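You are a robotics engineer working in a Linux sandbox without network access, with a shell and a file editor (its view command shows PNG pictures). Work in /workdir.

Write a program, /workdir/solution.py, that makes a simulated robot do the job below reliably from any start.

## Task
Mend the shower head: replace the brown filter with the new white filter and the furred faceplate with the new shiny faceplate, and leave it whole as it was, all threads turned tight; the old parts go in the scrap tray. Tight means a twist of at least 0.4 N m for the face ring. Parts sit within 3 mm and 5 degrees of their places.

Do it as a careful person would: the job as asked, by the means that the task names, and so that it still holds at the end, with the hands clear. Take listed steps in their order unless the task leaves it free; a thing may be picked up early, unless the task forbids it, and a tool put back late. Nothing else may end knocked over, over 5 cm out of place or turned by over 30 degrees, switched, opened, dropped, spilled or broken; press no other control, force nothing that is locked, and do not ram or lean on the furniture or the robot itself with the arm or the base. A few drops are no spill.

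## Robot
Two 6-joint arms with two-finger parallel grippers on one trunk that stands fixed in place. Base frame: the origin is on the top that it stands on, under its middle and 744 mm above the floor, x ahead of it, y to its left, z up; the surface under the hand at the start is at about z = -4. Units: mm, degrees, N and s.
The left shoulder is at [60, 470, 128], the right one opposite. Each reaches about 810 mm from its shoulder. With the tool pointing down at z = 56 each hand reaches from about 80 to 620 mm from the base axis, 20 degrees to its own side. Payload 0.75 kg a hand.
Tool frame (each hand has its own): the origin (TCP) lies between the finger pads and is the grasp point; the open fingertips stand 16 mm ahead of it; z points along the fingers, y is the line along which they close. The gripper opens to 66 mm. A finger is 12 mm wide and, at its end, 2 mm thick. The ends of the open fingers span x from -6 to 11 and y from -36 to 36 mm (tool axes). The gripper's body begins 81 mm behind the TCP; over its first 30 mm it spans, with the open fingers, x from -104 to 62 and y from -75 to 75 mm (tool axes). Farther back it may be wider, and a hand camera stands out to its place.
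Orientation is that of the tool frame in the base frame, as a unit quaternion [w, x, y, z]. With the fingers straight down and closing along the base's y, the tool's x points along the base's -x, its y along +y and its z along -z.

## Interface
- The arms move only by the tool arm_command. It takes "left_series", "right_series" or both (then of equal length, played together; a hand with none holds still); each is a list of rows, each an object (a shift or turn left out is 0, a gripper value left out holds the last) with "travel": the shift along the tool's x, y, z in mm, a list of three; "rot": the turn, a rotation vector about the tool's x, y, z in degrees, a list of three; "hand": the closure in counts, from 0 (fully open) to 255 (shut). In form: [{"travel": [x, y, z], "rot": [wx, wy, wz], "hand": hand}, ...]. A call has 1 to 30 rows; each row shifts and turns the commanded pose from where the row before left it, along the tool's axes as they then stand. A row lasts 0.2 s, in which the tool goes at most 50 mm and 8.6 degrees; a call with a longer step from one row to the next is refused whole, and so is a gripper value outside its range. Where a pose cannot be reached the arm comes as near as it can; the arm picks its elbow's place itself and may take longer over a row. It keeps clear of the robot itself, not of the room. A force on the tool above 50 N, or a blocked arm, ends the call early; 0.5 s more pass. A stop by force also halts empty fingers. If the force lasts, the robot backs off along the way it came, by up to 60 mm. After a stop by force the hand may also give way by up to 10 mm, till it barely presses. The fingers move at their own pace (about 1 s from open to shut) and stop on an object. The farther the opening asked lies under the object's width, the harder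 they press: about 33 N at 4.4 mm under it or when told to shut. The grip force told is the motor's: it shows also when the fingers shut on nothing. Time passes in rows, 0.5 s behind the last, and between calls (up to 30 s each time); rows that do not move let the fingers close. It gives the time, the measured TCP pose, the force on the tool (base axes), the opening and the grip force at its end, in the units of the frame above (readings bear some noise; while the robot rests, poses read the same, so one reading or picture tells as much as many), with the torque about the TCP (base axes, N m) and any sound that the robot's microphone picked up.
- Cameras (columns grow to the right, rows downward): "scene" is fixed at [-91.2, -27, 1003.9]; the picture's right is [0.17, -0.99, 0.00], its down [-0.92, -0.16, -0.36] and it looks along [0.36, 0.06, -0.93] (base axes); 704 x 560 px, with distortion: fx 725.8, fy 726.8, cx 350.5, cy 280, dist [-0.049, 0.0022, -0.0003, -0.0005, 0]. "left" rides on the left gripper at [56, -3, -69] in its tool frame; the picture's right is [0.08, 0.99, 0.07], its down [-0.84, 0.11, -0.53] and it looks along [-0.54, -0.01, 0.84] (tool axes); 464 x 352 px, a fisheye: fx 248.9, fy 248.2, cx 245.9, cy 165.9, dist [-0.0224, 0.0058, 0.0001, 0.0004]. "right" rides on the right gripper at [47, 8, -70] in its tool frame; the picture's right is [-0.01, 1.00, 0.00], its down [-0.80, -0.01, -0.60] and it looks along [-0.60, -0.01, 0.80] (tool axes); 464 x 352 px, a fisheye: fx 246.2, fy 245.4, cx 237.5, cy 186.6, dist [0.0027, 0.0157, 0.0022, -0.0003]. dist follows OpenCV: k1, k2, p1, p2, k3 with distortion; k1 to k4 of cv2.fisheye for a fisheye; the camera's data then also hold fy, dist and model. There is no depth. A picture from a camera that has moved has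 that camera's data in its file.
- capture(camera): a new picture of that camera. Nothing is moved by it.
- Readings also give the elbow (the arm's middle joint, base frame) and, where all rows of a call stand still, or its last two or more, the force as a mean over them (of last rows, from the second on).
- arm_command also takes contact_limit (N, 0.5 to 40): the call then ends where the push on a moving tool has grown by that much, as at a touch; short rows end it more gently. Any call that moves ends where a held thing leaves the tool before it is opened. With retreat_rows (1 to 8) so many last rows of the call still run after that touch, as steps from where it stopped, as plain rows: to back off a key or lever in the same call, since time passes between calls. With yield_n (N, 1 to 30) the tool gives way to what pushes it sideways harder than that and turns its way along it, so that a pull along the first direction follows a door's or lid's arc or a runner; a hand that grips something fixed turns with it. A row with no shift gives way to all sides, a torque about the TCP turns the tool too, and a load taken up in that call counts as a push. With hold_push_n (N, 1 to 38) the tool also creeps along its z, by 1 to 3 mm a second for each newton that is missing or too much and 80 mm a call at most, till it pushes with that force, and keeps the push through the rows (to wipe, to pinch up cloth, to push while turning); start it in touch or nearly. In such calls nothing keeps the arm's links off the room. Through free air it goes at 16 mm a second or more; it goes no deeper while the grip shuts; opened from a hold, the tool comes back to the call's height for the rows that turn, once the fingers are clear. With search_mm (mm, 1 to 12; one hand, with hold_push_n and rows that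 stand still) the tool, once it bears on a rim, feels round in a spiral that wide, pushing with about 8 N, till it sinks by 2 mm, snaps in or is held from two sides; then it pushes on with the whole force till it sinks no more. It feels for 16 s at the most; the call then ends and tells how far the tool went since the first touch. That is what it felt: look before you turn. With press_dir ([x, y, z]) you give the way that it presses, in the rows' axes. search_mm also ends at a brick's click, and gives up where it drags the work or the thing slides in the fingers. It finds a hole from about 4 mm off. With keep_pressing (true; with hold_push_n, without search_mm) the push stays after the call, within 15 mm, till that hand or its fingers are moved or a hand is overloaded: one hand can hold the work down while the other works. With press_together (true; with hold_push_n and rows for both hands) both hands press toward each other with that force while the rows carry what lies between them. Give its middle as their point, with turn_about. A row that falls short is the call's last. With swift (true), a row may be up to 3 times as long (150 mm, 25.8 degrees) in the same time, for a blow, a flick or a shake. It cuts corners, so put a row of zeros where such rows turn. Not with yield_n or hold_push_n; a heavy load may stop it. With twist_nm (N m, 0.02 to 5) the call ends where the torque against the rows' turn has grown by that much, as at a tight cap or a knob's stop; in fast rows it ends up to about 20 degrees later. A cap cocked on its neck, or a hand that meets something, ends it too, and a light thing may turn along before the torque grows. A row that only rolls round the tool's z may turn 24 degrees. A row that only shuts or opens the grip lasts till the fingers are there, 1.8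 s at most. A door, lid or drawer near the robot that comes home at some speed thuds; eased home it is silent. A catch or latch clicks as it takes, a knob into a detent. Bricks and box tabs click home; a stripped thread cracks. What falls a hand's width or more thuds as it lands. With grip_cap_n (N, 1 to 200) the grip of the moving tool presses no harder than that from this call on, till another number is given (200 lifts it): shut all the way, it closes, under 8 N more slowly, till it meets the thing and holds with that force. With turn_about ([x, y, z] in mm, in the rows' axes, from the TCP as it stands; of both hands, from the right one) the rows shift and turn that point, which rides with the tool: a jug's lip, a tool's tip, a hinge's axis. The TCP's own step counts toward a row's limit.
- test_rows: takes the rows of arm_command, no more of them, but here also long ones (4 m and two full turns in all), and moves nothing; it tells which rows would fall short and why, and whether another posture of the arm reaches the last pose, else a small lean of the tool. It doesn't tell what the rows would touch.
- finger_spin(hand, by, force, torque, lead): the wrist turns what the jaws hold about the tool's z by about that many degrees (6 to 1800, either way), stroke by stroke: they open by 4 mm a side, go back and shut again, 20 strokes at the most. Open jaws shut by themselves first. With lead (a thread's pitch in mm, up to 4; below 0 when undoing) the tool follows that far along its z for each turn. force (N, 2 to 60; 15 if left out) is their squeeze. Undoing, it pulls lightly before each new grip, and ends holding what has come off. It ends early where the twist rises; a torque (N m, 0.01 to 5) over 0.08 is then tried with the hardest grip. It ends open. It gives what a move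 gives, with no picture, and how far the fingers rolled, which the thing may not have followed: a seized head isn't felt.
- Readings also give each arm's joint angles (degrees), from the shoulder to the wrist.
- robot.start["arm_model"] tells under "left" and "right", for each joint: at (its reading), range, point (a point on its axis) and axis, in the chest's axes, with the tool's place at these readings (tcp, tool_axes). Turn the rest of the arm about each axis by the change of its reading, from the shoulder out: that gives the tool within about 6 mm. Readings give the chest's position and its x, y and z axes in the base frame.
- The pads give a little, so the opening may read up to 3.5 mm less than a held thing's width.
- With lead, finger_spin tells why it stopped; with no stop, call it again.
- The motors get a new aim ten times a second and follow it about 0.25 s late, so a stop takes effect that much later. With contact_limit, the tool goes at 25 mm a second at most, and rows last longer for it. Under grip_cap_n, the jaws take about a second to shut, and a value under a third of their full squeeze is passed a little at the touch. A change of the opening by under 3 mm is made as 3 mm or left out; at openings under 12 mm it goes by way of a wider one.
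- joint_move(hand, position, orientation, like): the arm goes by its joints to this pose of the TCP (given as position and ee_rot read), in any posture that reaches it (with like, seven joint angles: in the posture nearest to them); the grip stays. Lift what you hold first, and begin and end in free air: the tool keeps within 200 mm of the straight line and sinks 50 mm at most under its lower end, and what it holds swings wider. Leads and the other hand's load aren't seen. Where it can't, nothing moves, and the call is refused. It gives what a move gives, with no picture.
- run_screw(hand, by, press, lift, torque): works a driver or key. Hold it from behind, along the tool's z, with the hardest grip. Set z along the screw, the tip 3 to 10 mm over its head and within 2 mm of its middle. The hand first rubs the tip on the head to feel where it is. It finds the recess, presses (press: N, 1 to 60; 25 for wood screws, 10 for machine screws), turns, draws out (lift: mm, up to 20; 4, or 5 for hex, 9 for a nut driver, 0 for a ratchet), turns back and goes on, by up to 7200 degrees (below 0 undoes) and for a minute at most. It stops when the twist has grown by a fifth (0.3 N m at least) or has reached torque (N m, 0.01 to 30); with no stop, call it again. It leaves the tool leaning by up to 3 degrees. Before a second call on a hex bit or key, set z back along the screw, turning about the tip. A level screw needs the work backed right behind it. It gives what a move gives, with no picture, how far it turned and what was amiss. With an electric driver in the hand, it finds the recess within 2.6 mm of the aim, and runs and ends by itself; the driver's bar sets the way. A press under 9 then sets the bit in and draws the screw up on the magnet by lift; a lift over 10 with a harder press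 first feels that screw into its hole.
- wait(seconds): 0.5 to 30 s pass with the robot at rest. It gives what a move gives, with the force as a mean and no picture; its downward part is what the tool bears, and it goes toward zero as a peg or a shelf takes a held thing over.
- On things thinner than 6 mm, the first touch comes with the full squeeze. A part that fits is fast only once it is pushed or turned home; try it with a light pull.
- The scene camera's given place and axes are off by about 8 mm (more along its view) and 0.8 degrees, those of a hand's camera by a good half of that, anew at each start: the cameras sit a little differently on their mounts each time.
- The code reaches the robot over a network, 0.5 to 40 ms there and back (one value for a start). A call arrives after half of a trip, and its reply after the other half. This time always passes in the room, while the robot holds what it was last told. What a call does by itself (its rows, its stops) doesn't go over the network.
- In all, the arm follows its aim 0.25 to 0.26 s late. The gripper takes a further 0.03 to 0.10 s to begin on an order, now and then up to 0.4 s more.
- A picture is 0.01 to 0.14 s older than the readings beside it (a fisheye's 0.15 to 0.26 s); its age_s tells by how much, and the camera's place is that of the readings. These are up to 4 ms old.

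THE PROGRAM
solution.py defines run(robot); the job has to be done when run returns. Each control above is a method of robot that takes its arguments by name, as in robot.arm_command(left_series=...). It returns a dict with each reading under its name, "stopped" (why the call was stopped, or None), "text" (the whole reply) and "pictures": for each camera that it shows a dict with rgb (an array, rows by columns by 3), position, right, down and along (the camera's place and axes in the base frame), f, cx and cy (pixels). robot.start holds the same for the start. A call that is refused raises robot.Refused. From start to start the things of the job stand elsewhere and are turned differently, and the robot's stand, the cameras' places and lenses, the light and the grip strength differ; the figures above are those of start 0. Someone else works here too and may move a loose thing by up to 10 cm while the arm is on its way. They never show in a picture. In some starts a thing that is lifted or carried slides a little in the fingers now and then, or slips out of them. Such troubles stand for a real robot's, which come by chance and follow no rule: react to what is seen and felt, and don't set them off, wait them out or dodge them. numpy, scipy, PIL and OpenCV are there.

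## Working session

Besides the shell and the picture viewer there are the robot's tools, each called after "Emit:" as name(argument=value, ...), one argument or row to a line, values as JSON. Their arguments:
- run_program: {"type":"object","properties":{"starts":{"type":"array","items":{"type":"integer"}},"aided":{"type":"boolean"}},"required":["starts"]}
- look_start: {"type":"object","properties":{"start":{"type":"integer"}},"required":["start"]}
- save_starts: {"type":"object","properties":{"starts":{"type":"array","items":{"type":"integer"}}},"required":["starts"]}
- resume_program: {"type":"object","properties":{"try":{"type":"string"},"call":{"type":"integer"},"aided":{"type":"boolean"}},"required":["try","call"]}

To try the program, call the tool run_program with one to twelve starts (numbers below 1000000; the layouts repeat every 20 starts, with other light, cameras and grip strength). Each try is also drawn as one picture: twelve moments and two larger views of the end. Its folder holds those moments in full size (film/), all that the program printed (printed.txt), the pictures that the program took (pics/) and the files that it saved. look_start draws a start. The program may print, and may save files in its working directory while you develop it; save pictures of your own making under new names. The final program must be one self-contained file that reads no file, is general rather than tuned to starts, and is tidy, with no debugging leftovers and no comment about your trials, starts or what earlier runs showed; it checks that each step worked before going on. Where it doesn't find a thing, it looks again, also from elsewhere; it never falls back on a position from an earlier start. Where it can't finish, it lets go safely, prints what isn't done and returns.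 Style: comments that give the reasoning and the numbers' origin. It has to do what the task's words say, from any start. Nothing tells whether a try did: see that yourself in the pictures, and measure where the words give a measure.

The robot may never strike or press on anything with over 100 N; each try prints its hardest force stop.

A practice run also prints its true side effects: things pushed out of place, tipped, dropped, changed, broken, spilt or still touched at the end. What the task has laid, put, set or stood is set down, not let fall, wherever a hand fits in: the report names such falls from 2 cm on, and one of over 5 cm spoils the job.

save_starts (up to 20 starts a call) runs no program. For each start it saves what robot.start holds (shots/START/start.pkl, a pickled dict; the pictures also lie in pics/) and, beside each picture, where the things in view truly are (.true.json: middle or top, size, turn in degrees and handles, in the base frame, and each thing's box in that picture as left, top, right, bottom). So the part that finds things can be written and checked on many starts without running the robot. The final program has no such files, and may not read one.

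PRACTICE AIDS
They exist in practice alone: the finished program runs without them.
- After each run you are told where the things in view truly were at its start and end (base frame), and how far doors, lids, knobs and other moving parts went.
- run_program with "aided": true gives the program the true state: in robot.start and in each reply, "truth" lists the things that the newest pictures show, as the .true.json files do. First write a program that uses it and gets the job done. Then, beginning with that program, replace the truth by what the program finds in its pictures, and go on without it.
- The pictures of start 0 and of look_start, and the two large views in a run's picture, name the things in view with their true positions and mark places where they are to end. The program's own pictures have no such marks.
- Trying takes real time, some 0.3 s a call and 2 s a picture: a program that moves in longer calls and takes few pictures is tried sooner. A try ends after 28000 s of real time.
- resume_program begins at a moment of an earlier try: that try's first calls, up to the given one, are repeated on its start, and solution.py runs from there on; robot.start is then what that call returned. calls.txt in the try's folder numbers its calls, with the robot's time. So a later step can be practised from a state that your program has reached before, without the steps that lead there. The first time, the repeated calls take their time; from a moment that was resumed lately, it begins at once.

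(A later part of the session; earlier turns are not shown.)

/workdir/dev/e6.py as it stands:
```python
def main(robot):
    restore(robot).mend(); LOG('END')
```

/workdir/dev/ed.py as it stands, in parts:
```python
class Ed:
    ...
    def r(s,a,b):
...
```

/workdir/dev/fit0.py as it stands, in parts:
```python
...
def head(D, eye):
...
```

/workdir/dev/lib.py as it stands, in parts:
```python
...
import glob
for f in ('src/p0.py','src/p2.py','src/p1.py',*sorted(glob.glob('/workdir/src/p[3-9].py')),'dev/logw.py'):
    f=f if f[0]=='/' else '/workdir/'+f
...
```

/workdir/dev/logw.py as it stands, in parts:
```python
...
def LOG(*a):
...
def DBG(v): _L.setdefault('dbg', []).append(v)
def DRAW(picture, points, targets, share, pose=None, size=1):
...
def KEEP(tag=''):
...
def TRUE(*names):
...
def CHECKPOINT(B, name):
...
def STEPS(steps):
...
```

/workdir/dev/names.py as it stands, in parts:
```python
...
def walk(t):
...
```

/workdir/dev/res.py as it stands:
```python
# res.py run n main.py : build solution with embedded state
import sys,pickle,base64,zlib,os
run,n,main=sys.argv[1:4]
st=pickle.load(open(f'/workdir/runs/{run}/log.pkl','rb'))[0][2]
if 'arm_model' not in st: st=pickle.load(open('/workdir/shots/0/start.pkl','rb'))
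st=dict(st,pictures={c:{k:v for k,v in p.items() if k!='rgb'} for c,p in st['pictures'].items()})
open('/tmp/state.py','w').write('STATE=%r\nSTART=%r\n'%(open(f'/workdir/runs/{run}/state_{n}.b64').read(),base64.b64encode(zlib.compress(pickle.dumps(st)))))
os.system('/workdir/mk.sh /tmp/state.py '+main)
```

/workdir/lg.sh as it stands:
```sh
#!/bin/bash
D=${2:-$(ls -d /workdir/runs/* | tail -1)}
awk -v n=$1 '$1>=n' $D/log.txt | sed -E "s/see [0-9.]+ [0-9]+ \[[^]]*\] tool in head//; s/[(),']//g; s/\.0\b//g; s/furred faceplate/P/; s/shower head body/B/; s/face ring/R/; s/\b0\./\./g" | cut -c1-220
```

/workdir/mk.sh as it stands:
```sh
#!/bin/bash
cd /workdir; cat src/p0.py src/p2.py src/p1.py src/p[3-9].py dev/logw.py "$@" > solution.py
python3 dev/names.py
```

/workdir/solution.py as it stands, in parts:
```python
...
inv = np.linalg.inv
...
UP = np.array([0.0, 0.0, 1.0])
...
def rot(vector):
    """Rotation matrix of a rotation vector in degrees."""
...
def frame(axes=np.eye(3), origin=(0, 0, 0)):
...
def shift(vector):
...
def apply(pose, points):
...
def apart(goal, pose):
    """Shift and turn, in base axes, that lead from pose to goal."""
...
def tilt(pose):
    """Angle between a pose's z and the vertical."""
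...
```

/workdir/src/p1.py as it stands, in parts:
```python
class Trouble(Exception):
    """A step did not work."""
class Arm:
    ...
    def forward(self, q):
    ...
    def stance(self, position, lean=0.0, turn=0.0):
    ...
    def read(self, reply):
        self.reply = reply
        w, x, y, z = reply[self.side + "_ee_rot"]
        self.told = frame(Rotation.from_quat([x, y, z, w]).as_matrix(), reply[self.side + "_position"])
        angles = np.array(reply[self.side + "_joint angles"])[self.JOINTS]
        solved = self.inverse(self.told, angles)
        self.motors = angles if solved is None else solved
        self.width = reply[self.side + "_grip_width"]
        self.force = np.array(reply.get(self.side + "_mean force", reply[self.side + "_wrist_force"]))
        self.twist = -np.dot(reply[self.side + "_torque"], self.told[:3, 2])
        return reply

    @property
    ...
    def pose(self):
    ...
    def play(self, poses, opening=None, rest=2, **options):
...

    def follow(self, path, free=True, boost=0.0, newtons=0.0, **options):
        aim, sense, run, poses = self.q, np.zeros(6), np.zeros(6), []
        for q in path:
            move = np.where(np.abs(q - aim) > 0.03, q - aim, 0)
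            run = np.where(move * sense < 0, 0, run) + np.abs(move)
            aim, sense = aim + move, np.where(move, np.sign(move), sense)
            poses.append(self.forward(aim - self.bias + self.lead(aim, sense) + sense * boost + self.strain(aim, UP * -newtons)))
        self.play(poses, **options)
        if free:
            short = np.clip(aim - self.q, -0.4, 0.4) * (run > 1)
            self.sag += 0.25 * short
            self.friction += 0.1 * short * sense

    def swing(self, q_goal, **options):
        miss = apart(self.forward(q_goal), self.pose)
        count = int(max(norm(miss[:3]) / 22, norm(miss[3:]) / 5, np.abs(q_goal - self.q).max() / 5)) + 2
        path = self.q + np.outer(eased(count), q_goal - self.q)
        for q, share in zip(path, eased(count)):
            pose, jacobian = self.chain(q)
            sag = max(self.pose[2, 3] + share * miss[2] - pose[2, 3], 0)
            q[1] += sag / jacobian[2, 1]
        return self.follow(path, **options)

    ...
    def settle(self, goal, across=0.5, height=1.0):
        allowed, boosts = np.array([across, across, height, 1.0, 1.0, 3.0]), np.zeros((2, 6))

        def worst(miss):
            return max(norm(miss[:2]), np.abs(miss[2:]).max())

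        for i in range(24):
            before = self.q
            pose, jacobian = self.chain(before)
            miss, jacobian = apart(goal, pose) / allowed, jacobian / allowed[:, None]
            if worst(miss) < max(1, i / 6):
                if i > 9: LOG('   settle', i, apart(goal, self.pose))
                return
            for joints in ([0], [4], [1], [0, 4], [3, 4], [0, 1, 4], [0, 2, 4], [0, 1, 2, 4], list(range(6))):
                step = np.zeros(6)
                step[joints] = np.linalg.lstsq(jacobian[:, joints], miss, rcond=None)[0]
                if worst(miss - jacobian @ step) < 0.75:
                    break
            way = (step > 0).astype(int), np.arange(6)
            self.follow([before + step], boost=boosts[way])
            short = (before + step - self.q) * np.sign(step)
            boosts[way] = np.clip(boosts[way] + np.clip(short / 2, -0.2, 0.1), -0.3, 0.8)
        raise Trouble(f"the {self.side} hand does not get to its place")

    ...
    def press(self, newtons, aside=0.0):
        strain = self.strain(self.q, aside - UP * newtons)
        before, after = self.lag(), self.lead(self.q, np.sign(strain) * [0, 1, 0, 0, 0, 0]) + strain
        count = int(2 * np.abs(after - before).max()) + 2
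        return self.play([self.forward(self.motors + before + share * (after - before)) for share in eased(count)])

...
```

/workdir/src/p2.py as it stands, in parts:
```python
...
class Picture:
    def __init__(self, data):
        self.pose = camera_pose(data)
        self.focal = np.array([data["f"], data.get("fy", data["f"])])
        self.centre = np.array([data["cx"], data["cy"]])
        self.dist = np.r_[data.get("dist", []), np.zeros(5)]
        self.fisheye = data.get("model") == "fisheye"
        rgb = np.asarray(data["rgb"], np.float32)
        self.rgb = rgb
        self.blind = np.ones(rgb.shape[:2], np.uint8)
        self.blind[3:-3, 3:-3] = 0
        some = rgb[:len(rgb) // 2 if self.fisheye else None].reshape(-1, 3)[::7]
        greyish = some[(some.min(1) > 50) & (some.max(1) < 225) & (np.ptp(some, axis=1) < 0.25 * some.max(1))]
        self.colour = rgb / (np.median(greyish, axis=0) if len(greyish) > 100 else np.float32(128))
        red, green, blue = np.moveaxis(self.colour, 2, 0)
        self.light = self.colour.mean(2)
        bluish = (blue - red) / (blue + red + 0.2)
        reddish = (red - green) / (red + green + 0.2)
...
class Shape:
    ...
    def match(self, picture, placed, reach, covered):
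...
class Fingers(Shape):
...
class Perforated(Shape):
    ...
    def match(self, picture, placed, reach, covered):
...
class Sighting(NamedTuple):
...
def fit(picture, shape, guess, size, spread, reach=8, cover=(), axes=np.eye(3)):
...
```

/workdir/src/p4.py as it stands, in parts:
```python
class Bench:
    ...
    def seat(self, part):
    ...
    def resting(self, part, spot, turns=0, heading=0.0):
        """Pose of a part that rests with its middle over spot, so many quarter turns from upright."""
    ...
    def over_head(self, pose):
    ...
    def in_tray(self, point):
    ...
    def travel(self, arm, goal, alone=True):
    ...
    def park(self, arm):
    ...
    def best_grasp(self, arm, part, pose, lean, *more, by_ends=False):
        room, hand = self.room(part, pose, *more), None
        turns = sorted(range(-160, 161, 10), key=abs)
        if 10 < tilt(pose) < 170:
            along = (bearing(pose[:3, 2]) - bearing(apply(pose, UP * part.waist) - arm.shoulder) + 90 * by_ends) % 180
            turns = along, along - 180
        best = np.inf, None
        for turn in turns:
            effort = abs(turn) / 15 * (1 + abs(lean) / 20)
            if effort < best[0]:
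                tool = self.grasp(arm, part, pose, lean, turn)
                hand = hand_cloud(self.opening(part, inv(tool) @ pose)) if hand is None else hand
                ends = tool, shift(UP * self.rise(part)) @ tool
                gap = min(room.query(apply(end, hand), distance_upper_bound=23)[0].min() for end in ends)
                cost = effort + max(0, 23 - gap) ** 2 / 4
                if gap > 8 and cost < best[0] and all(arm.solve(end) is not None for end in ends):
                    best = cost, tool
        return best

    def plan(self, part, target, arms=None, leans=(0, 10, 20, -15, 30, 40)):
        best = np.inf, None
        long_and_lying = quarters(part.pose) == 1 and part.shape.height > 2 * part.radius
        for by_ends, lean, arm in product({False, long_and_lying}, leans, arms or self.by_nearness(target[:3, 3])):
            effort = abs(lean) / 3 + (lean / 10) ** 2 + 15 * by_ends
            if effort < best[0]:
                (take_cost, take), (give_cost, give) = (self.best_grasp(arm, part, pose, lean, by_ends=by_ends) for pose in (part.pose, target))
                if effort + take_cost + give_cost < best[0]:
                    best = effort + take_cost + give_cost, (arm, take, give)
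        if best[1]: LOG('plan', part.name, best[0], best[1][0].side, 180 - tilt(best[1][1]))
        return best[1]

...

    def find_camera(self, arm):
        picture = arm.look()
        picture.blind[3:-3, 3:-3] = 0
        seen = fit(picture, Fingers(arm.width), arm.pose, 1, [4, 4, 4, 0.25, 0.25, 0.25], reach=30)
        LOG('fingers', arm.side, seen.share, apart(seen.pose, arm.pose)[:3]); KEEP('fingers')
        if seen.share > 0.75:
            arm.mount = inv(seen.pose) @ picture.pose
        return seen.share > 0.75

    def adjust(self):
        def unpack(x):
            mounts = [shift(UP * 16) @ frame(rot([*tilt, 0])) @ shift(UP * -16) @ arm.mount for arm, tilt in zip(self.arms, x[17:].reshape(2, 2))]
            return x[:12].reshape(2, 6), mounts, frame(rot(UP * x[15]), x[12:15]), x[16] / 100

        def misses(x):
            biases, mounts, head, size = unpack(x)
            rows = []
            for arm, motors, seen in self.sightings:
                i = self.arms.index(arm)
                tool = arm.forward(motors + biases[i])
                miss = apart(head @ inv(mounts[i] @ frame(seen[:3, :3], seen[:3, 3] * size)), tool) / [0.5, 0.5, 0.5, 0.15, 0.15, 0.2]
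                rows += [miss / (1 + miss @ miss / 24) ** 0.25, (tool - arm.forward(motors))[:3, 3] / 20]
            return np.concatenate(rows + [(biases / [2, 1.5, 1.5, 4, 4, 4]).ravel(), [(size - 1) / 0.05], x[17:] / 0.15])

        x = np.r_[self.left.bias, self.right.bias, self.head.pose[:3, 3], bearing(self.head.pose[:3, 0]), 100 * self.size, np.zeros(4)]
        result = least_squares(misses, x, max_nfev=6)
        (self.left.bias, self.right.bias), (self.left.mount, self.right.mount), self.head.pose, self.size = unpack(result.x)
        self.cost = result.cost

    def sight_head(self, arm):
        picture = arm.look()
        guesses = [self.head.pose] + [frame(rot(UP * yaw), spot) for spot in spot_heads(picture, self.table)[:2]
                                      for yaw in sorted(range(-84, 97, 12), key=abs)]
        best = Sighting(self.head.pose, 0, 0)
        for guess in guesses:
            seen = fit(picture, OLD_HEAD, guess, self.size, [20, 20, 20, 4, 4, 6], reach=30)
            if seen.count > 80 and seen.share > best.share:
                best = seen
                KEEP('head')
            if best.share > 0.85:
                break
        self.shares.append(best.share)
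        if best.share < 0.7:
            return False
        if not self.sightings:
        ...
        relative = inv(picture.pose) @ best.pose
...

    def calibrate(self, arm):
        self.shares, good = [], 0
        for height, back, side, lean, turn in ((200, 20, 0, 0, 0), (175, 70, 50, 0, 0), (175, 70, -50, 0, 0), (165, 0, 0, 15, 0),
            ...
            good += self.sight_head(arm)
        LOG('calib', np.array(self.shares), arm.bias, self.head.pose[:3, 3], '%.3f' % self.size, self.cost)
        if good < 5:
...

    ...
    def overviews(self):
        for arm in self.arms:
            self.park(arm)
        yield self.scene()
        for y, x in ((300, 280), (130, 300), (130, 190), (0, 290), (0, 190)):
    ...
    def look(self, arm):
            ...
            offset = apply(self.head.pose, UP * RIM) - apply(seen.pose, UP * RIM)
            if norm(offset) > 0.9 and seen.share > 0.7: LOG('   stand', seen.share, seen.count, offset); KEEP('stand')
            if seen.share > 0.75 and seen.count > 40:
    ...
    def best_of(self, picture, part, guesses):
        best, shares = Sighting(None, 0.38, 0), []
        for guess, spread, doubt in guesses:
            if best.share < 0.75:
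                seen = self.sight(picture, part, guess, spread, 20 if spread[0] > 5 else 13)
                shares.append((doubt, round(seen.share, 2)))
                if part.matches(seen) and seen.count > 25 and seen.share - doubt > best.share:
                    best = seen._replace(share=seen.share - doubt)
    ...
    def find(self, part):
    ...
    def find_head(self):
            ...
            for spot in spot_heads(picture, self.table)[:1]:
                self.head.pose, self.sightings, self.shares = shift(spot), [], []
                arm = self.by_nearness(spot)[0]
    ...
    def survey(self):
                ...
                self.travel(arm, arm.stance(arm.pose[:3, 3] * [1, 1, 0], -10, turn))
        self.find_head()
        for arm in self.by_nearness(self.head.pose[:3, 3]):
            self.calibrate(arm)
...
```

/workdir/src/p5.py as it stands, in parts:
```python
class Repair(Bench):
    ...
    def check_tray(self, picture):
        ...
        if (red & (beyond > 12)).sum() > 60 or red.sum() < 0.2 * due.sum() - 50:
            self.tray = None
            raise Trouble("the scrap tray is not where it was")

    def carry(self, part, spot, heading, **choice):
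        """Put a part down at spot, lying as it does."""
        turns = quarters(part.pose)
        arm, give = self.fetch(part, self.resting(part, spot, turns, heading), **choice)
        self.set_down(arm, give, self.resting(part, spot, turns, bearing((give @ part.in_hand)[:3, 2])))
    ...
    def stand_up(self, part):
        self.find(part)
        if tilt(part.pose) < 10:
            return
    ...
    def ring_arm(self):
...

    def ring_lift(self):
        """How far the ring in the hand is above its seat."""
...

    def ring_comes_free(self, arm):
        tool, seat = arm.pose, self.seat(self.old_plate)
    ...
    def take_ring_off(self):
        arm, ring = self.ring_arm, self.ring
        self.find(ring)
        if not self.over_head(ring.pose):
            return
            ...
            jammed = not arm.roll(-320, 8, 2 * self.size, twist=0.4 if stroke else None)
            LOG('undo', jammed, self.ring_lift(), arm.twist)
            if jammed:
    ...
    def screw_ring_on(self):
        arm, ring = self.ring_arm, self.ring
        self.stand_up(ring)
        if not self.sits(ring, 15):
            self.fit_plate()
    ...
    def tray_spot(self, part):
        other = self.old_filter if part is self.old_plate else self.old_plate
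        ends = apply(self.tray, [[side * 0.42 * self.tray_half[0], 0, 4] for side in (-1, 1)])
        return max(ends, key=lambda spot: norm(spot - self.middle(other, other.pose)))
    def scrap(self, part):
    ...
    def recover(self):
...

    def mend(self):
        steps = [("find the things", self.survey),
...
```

Emit:
resume_program(
  try="052_start4",
  call=374,
  aided=true,
)

```text
start 4: the program ran to its end; ended at 1193 s after 207 calls; force stops 0; side effects: none; picture: runs/053_start4/film.png
truly, at the start (base frame, mm): white filter middle [326.0, -212.0, 17.0], turned -136.0 degrees; shiny faceplate middle [241.0, 31.0, 1.0], turned 150.0 degrees; face ring middle [348.0, 50.0, 80.0], turned -87.0 degrees; furred faceplate middle [348.0, 50.0, 91.0], turned -87.0 degrees; scrap top [228.0, 256.0, -4.0], turned -70.0 degrees; shower head body middle [348.0, 50.0, 40.0], turned -87.0 degrees; scrap tray middle [228.0, 256.0, 6.0], turned -70.0 degrees; leaflet middle [583.0, 70.0, 134.0], turned -88.0 degrees
truly, at the end (base frame, mm): shiny faceplate middle [348.0, 50.0, 91.0], turned 114.0 degrees; face ring middle [348.0, 50.0, 80.0], turned 24.0 degrees; brown filter middle [243.0, 222.0, 22.0], turned -52.0 degrees; furred faceplate middle [218.0, 289.0, 5.0], turned -28.0 degrees; scrap top [227.0, 260.0, -4.0], turned -68.0 degrees; scrap tray middle [227.0, 260.0, 6.0], turned -68.0 degrees; shower head body middle [348.0, 50.0, 40.0], turned -90.0 degrees
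The shower head is mended.
```

```bash
cd /workdir && ./lg.sh 0 | grep -vE "tint" | cut -c1-120 | head -60; python3 dev/res.py 052_start8 279 dev/e6.py
```

```text
1 STEP screw the R tight
4 recognised R [.21 .24] 0 0
6 candidate R [147.5 112.5 -7.21]
9 recognised R [.54 .75 .63 .76] 121 array[149. 114. 2.] 179
13 recognised R [.58 .73 .67 .81] 119 array[149. 113. 2.] 180
13 tipping place left [380. 400. -7.21] -92.36
13 plan R .91 left .00
16 see R .88 142 [ .82 .15 .75 -.12 .03 -. ]
18 see R .69 111 [-.88 -.36 .18 -.14 . -. ]
20 see R .65 105 [-.26 -.04 -.36 -.13 .01 -. ]
23 closed R .01
27 see R .71 91 [ .24 .23 -.23 -.64 1.68 . ]
29 see R .68 87 [ .02 .1 -.09 -.34 -.05 -.01]
33 down R 4 [ 1.29 .06 -.45] [ .24 1.26 10.92]
37 see R .69 111 [ .03 .76 -.77 .03 -.11 . ]
40 see R .86 140 [ . 1.04 .1 -.06 . . ]
42 see R .70 114 [-.07 -1.09 -.61 -.03 -.07 . ]
44 see R .65 106 [-.17 -.35 -1.03 .01 -.02 . ]
47 truth [R [383 404 40] 124 178]
49 closed R .11
53 truth [R [382 408 28] 179 90]
57 down R 7 [ .63 -.43 -3.32] [-1.62 -1.62 11.21]
60 truth [R [384 407 19] 179 90]
62 truth [R [384 407 19] 179 90]
64 closed R -.89
68 truth [R [381 407 13] -117 1]
73 down R 10 [-.47 -.26 -7.32] [-8.19 2.74 6.51]
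76 truth [R [382 406 -1] -117 0]
81 recognised R [.81] 104 array[378. 404. -1.] 1
81 SITS R [ 33.35 357.37 -82.21] .63 15
85 recognised shiny faceplate [1.] 74 array[346. 46. 92.] 0
85 SITS shiny faceplate [ 1.18 -1.1 -.25] .40 2
85 plan R .00 left .00
87 see R .72 88 [ .14 .95 .42 .02 .04 -. ]
89 see R .84 109 [ .23 -1.08 -.27 .07 .14 -. ]
91 see R .80 105 [ .24 -.23 -.8 .07 .24 . ]
94 closed R -.49
98 see R .75 88 [-.19 .21 -.96 .82 .52 . ]
100 see R .71 84 [ .08 .03 .11 .27 .1 -. ]
102 see R .69 82 [-.02 -.07 -.15 -.34 -.08 -. ]
118 hooked [ .34 -.32 -6.02] [ 1.47 -1.42 -.74]
123 see R .89 59 [-.95 .87 -4.32 -.17 .36 -. ]
126 closed R .11
131 screw 4.73 .13
137 see R .79 50 [ .4 1.15 -.08 .22 -.05 -. ]
142 closed R .01
147 screw 3.23 .18
153 see R .90 45 [ .24 .42 . -.02 .12 -. ]
158 closed R -.49
163 screw 1.46 .18
169 see R .93 43 [ .06 .26 .2 -.12 .12 -. ]
175 closed R .51
180 ! arm_command 1149.20 {stopped: stopped in row 19 left hand: the torque grew by the amount asked; the commanded pose
186 stand .97 84 [-1.14 .42 -.01]
186 see R .74 42 [.29 .32 .41 .48 .51 . ]
196 closed R -.69
200 tight .16 [. .23 .57 .7 .72]
204 recognised R [.73 .78] 45 array[345. 47. 81.] 1
205 truth [R [348 50 80] 24 0 B [348 50 40] -90 0]
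205 SITS R [ .05 -.17 -.11] .57 15
```

Emit:
resume_program(
  try="052_start8",
  call=279,
  aided=true,
)

```text
start 8: the program ran to its end; ended at 1117 s after 260 calls; force stops 0; side effects: none; picture: runs/054_start8/film.png
truly, at the start (base frame, mm): white filter middle [96.0, 6.0, 22.0], turned -99.0 degrees; shiny faceplate middle [108.0, -262.0, 5.0], turned 129.0 degrees; face ring middle [241.0, -11.0, 88.0], turned -103.0 degrees; furred faceplate middle [241.0, -11.0, 100.0], turned -103.0 degrees; scrap top [269.0, 243.0, -2.0], turned -136.0 degrees; leaflet middle [496.0, -155.0, 120.0], turned -93.0 degrees; shower head body middle [241.0, -11.0, 46.0], turned -103.0 degrees; scrap tray middle [269.0, 243.0, 8.0], turned -136.0 degrees
truly, at the end (base frame, mm): white filter middle [241.0, -10.0, 76.0], turned 169.0 degrees; shiny faceplate middle [241.0, -11.0, 100.0], turned 108.0 degrees; face ring middle [241.0, -11.0, 88.0], turned -98.0 degrees; brown filter middle [247.0, 220.0, 16.0], turned 45.0 degrees; furred faceplate middle [295.0, 268.0, 8.0], turned -10.0 degrees; scrap top [269.0, 244.0, -2.0], turned -136.0 degrees; scrap tray middle [269.0, 244.0, 8.0], turned -136.0 degrees; leaflet middle [496.0, -155.0, 120.0], turned -93.0 degrees; shower head body middle [241.0, -11.0, 46.0], turned -106.0 degrees
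The shower head is mended.
```

```bash
cd /workdir && ./lg.sh 0 | grep -vE "tint" | cut -c1-120 | head -20
```

```text
1 STEP scrap the brown filter
1 SITS brown filter [-122.08 39.77 -38.55] 89.91 40
1 plan brown filter 36.90 left .00
3 see brown filter .83 53 [ .35 -.3 .86 -.54 -.3 -.02]
5 see brown filter .85 53 [-1. -.14 2.68 -2.6 -1.45 -1.29]
7 see brown filter .80 48 [-.58 . 2.34 -2.03 -1.13 -1.06]
11 closed brown filter -1.21
16 tray cells 2434 2778 0
17 see brown filter .71 30 [ .35 -.47 1.34 -.02 .03 -. ]
19 tray cells 1209 2018 0
20 see brown filter .83 35 [-.44 1.03 .49 -.14 -. -.01]
24 down brown filter 4 [ .64 -.58 -.11] [-.89 1.48 11.66]
28 see brown filter .71 44 [ .33 -1.01 -1.82 . -. -.58]
28 STEP fit the white filter
33 recognised white filter [. .] 0 0
35 candidate white filter [342.5 105. -5.98]
38 recognised white filter [.88] 52 array[345. 105. 21.] 0
38 SITS white filter [104.58 115.74 -54.68] .07 36
38 plan white filter .00 left .00
42 see white filter .74 42 [-.22 .15 .18 .01 . -. ]
```

```bash
cd /workdir && python3 - <<'E'
import sys; sys.path.insert(0,'dev')
from ed import Ed
with Ed('src/p2.py') as e:
    e.r("        self.rgb = rgb\n","        self.rgb = rgb  # dev\n")
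with Ed('src/p1.py') as e:
    e.r("if i > 9: LOG('   settle', i, apart(goal, self.pose))","if i > 9: LOG('   settle', i, apart(goal, self.pose))  # dev")
    e.r("newtons=0.0, **options):","newtons=0.0):"); e.r("        self.play(poses, **options)\n","        self.play(poses)\n")
    e.r("def swing(self, q_goal, **options):","def swing(self, q_goal):"); e.r("return self.follow(path, **options)","self.follow(path)")
    e.r("        self.twist = -np.dot(reply[self.side + \"_torque\"], self.told[:3, 2])\n        return reply\n","        self.twist = -np.dot(reply[self.side + \"_torque\"], self.told[:3, 2])\n")
    e.r("        return self.play([self.forward(self.motors + before","        self.play([self.forward(self.motors + before")
with Ed('src/p4.py') as e:
    e.r("180 - tilt(best[1][1]))","180 - tilt(best[1][1]))  # dev")
    e.r("""        result = least_squares(misses, x, max_nfev=6)
        (self.left.bias, self.right.bias), (self.left.mount, self.right.mount), self.head.pose, self.size = unpack(result.x)
        self.cost = result.cost
""","""        biases, mounts, self.head.pose, self.size = unpack(least_squares(misses, x, max_nfev=6).x)
        for arm, bias, mount in zip(self.arms, biases, mounts):
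            arm.bias, arm.mount = bias, mount
""")
    e.r("frame(rot([*tilt, 0])) @ shift(UP * -16) @ arm.mount for arm, tilt in","frame(rot([*slant, 0])) @ shift(UP * -16) @ arm.mount for arm, slant in")
    e.r("        self.shares.append(best.share)\n","")
    e.r("self.shares, good = [], 0","good = 0")
    e.r("LOG('calib', np.array(self.shares), arm.bias, self.head.pose[:3, 3], '%.3f' % self.size, self.cost)","LOG('calib', good, arm.bias, self.head.pose[:3, 3], '%.3f' % self.size)")
    e.r("self.head.pose, self.sightings, self.shares = shift(spot), [], []","self.head.pose, self.sightings = shift(spot), []")
    e.r("KEEP('stand')","KEEP('stand')  # dev")
    e.r("best, shares = Sighting(None, 0.38, 0), []\n","best = Sighting(None, 0.38, 0)\n        shares = []  # dev\n")
    e.r("shares.append((doubt, round(seen.share, 2)))\n","shares.append((doubt, round(seen.share, 2)))  # dev\n                if aslant(guess) and not aslant(seen.pose):\n                    continue\n")
    e.r("if 10 < tilt(pose) < 170:","if aslant(pose):")
    e.b("        for arm in self.arms:\n            for turn in (30, -30, -60, None)","        self.find_head()\n        for arm in self.by","        for arm in self.arms:\n            self.find_camera(arm)\n")
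    e.b("    def find_camera","    def adjust",'''    def find_camera(self, arm):
        for turn in (30, -30, -60, 0):
            picture = arm.look()
            picture.blind[3:-3, 3:-3] = 0
            seen = fit(picture, Fingers(arm.width), arm.pose, 1, [4, 4, 4, 0.25, 0.25, 0.25], reach=30)
            LOG('fingers', arm.side, seen.share, apart(seen.pose, arm.pose)[:3]); KEEP('fingers')
            if seen.share > 0.75:
                arm.mount = inv(seen.pose) @ picture.pose
                return
            self.travel(arm, arm.stance(arm.pose[:3, 3] * [1, 1, 0], -10, turn))
        raise Trouble(f"the {arm.side} hand's camera does not make out its fingers")

''')
with Ed('src/p3.py') as e:
    e.s+='''

def aslant(pose):
    return 9 < tilt(pose) < 171
'''
with Ed('src/p5.py') as e:
    e.r("""            self.tray = None
            raise""","""            for part in self.parts:
                if part.pose is not None and self.in_tray(part.pose[:3, 3]):
                    part.pose = None
            self.tray = None
            raise""")
    e.r("""        ends = apply(self.tray, [[side""","""        self.find(other)
        ends = apply(self.tray, [[side""")
    e.r("""        self.find(ring)
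        if not self.over_head(ring.pose):""","""        self.stand_up(ring)
        if not self.over_head(ring.pose):""")
    e.r("if tilt(part.pose) < 10:","if tilt(part.pose) < 9:")
    e.r("def carry(self, part, spot, heading, **choice):","def carry(self, part, spot, heading):")
    e.r("self.resting(part, spot, turns, heading), **choice)","self.resting(part, spot, turns, heading))")
    e.b("    def ring_lift","    def ring_comes_free","")
    e.r("self.ring_lift()","RING_LIFT(self)")
    e.b("    def mend(self):",None,'''    def attempt(self, name, step):
        for failures in range(self.ATTEMPTS + 1):
            try:
                if failures:
                    self.recover()
                if failures < self.ATTEMPTS:
                    CHECKPOINT(self, name)
                    step()
                    return True
            except Exception as trouble:
                print(f"Could not {name}: {trouble}")
                LOG('TROUBLE', trouble if isinstance(trouble, Trouble) else traceback.format_exc()); TRUE('')
        return False

    def mend(self):
        steps = [("find the things", self.survey),
                 ("take the face ring off", self.take_ring_off),
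                 ("scrap the furred faceplate", lambda: self.scrap(self.old_plate)),
                 ("scrap the brown filter", lambda: self.scrap(self.old_filter)),
                 ("fit the white filter", self.fit_filter),
                 ("fit the shiny faceplate", self.fit_plate),
                 ("screw the face ring tight", self.screw_ring_on),
                 ("take the hands away", lambda: self.park(self.ring_arm))]
        steps = STEPS(steps)  # dev
        while steps and self.attempt(*steps[0]):
            del steps[0]
        print("Not done: " + "; ".join(name for name, _ in steps) if steps else "The shower head is mended.")


def run(robot):
    Repair(robot).mend()
''')
with Ed('dev/logw.py') as e:
    e.s+="def RING_LIFT(self): return (self.ring_arm.pose @ self.ring.in_hand)[2, 3] - self.seat(self.ring)[2, 3]\n"
E
cat > dev/final.py <<'E'
# final.py [srcdir] [out]: join the sources without the development hooks
import re,sys
src=sys.argv[1] if len(sys.argv)>1 else '/workdir/src'; out=sys.argv[2] if len(sys.argv)>2 else '/workdir/solution.py'
s=''.join(open(f'{src}/p{i}.py').read() for i in (0,2,1,3,4,5))
open(out,'w').write(''.join(l for l in s.splitlines(True) if not re.match(r'\s*(LOG|KEEP|TRUE|DBG|DRAW|CHECKPOINT)\(',l) and not l.rstrip().endswith('# dev')))
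E
cat > dev/same.py <<'E'
# same.py a b: list the functions whose code (docstrings apart) differs
import ast,sys,difflib
def items(f):
    t=ast.parse(open(f).read()); o={}
    for n in ast.walk(t):
        if isinstance(n,(ast.Module,ast.ClassDef,ast.FunctionDef)) and ast.get_docstring(n) is not None: n.body=n.body[1:] or [ast.Pass()]
    def go(body,p):
        for n in body:
            if isinstance(n,ast.ClassDef): go(n.body,p+n.name+'.')
            else: o[p+(n.name if hasattr(n,'name') else ast.unparse(n).split('=')[0])]=ast.unparse(n)
    go(t.body,''); return o
a,b=items(sys.argv[1]),items(sys.argv[2])
for k in list(a)+[k for k in b if k not in a]:
    if a.get(k)!=b.get(k):
        print('##',k); print('\n'.join(l[:170] for l in difflib.unified_diff(a.get(k,'').split('\n'),b.get(k,'').split('\n'),n=0,lineterm='') if l[:2] not in('--','++','@@')))
E
rm -rf src_plain; cp -r src src_plain; python3 dev/final.py src_plain /tmp/plain.py; python3 dev/final.py; python3 dev/names.py; wc -l solution.py; grep -n "LOG\|KEEP\|TRUE" solution.py
```

```text
undefined LOG see
undefined KEEP see
attrs {'_replace', 'ATTEMPTS'}
1654 solution.py
1028:        if not best.count: LOG('  unseen', part.name, seen.share); KEEP('no ' + part.name)
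```

Emit:
run_program(
  starts=[209,213],
)

```text
start 209: the program crashed; ended at 0 s after 0 calls; force stops 0; side effects: none; picture: runs/055_start209/film.png
truly, at the start (base frame, mm): white filter middle [300.0, -112.0, 28.0], turned 27.0 degrees; shiny faceplate middle [334.0, -219.0, 10.0], turned 86.0 degrees; face ring middle [292.0, 12.0, 97.0], turned -88.0 degrees; furred faceplate middle [292.0, 12.0, 109.0], turned -88.0 degrees; scrap top [184.0, 282.0, 4.0], turned -67.0 degrees; shower head body middle [292.0, 12.0, 53.0], turned -88.0 degrees; leaflet middle [502.0, 122.0, 128.0], turned -103.0 degrees; scrap tray middle [184.0, 282.0, 14.0], turned -67.0 degrees
truly, at the end (base frame, mm): white filter middle [300.0, -112.0, 28.0], turned 27.0 degrees; shiny faceplate middle [334.0, -219.0, 10.0], turned 86.0 degrees; face ring middle [292.0, 12.0, 97.0], turned -88.0 degrees; furred faceplate middle [292.0, 12.0, 109.0], turned -88.0 degrees; scrap top [184.0, 282.0, 4.0], turned -67.0 degrees; shower head body middle [292.0, 12.0, 53.0], turned -88.0 degrees; leaflet middle [502.0, 122.0, 128.0], turned -103.0 degrees; scrap tray middle [184.0, 282.0, 14.0], turned -67.0 degrees
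Traceback (most recent call last):
  File "solution.py", line 1654, in run
    Repair(robot).mend()
    ~~~~~~~~~~~~~~~~~~^^
  File "solution.py", line 1648, in mend
    while steps and self.attempt(*steps[0]):
                    ~~~~~~~~~~~~^^^^^^^^^^^
  File "solution.py", line 1628, in attempt
    for failures in range(self.ATTEMPTS + 1):
                          ^^^^^^^^^^^^^
AttributeError: 'Repair' object has no attribute 'ATTEMPTS'

start 213: the program crashed; ended at 0 s after 0 calls; force stops 0; side effects: none; picture: runs/055_start213/film.png
truly, at the start (base frame, mm): white filter middle [176.0, -135.0, 22.0], turned 147.0 degrees; shiny faceplate middle [71.0, -279.0, 5.0], turned -172.0 degrees; face ring middle [179.0, 3.0, 86.0], turned -97.0 degrees; furred faceplate middle [179.0, 3.0, 97.0], turned -97.0 degrees; scrap top [77.0, 185.0, 0.0], turned -71.0 degrees; shower head body middle [179.0, 3.0, 45.0], turned -97.0 degrees; leaflet middle [470.0, 52.0, 121.0], turned -88.0 degrees; scrap tray middle [77.0, 185.0, 10.0], turned -71.0 degrees
truly, at the end (base frame, mm): white filter middle [176.0, -135.0, 22.0], turned 147.0 degrees; shiny faceplate middle [71.0, -279.0, 5.0], turned -172.0 degrees; face ring middle [179.0, 3.0, 86.0], turned -97.0 degrees; furred faceplate middle [179.0, 3.0, 97.0], turned -97.0 degrees; scrap top [77.0, 185.0, 0.0], turned -71.0 degrees; shower head body middle [179.0, 3.0, 45.0], turned -97.0 degrees; leaflet middle [470.0, 52.0, 121.0], turned -88.0 degrees; scrap tray middle [77.0, 185.0, 10.0], turned -71.0 degrees
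Traceback (most recent call last):
  File "solution.py", line 1654, in run
    Repair(robot).mend()
    ~~~~~~~~~~~~~~~~~~^^
  File "solution.py", line 1648, in mend
    while steps and self.attempt(*steps[0]):
                    ~~~~~~~~~~~~^^^^^^^^^^^
  File "solution.py", line 1628, in attempt
    for failures in range(self.ATTEMPTS + 1):
                          ^^^^^^^^^^^^^
AttributeError: 'Repair' object has no attribute 'ATTEMPTS'
```

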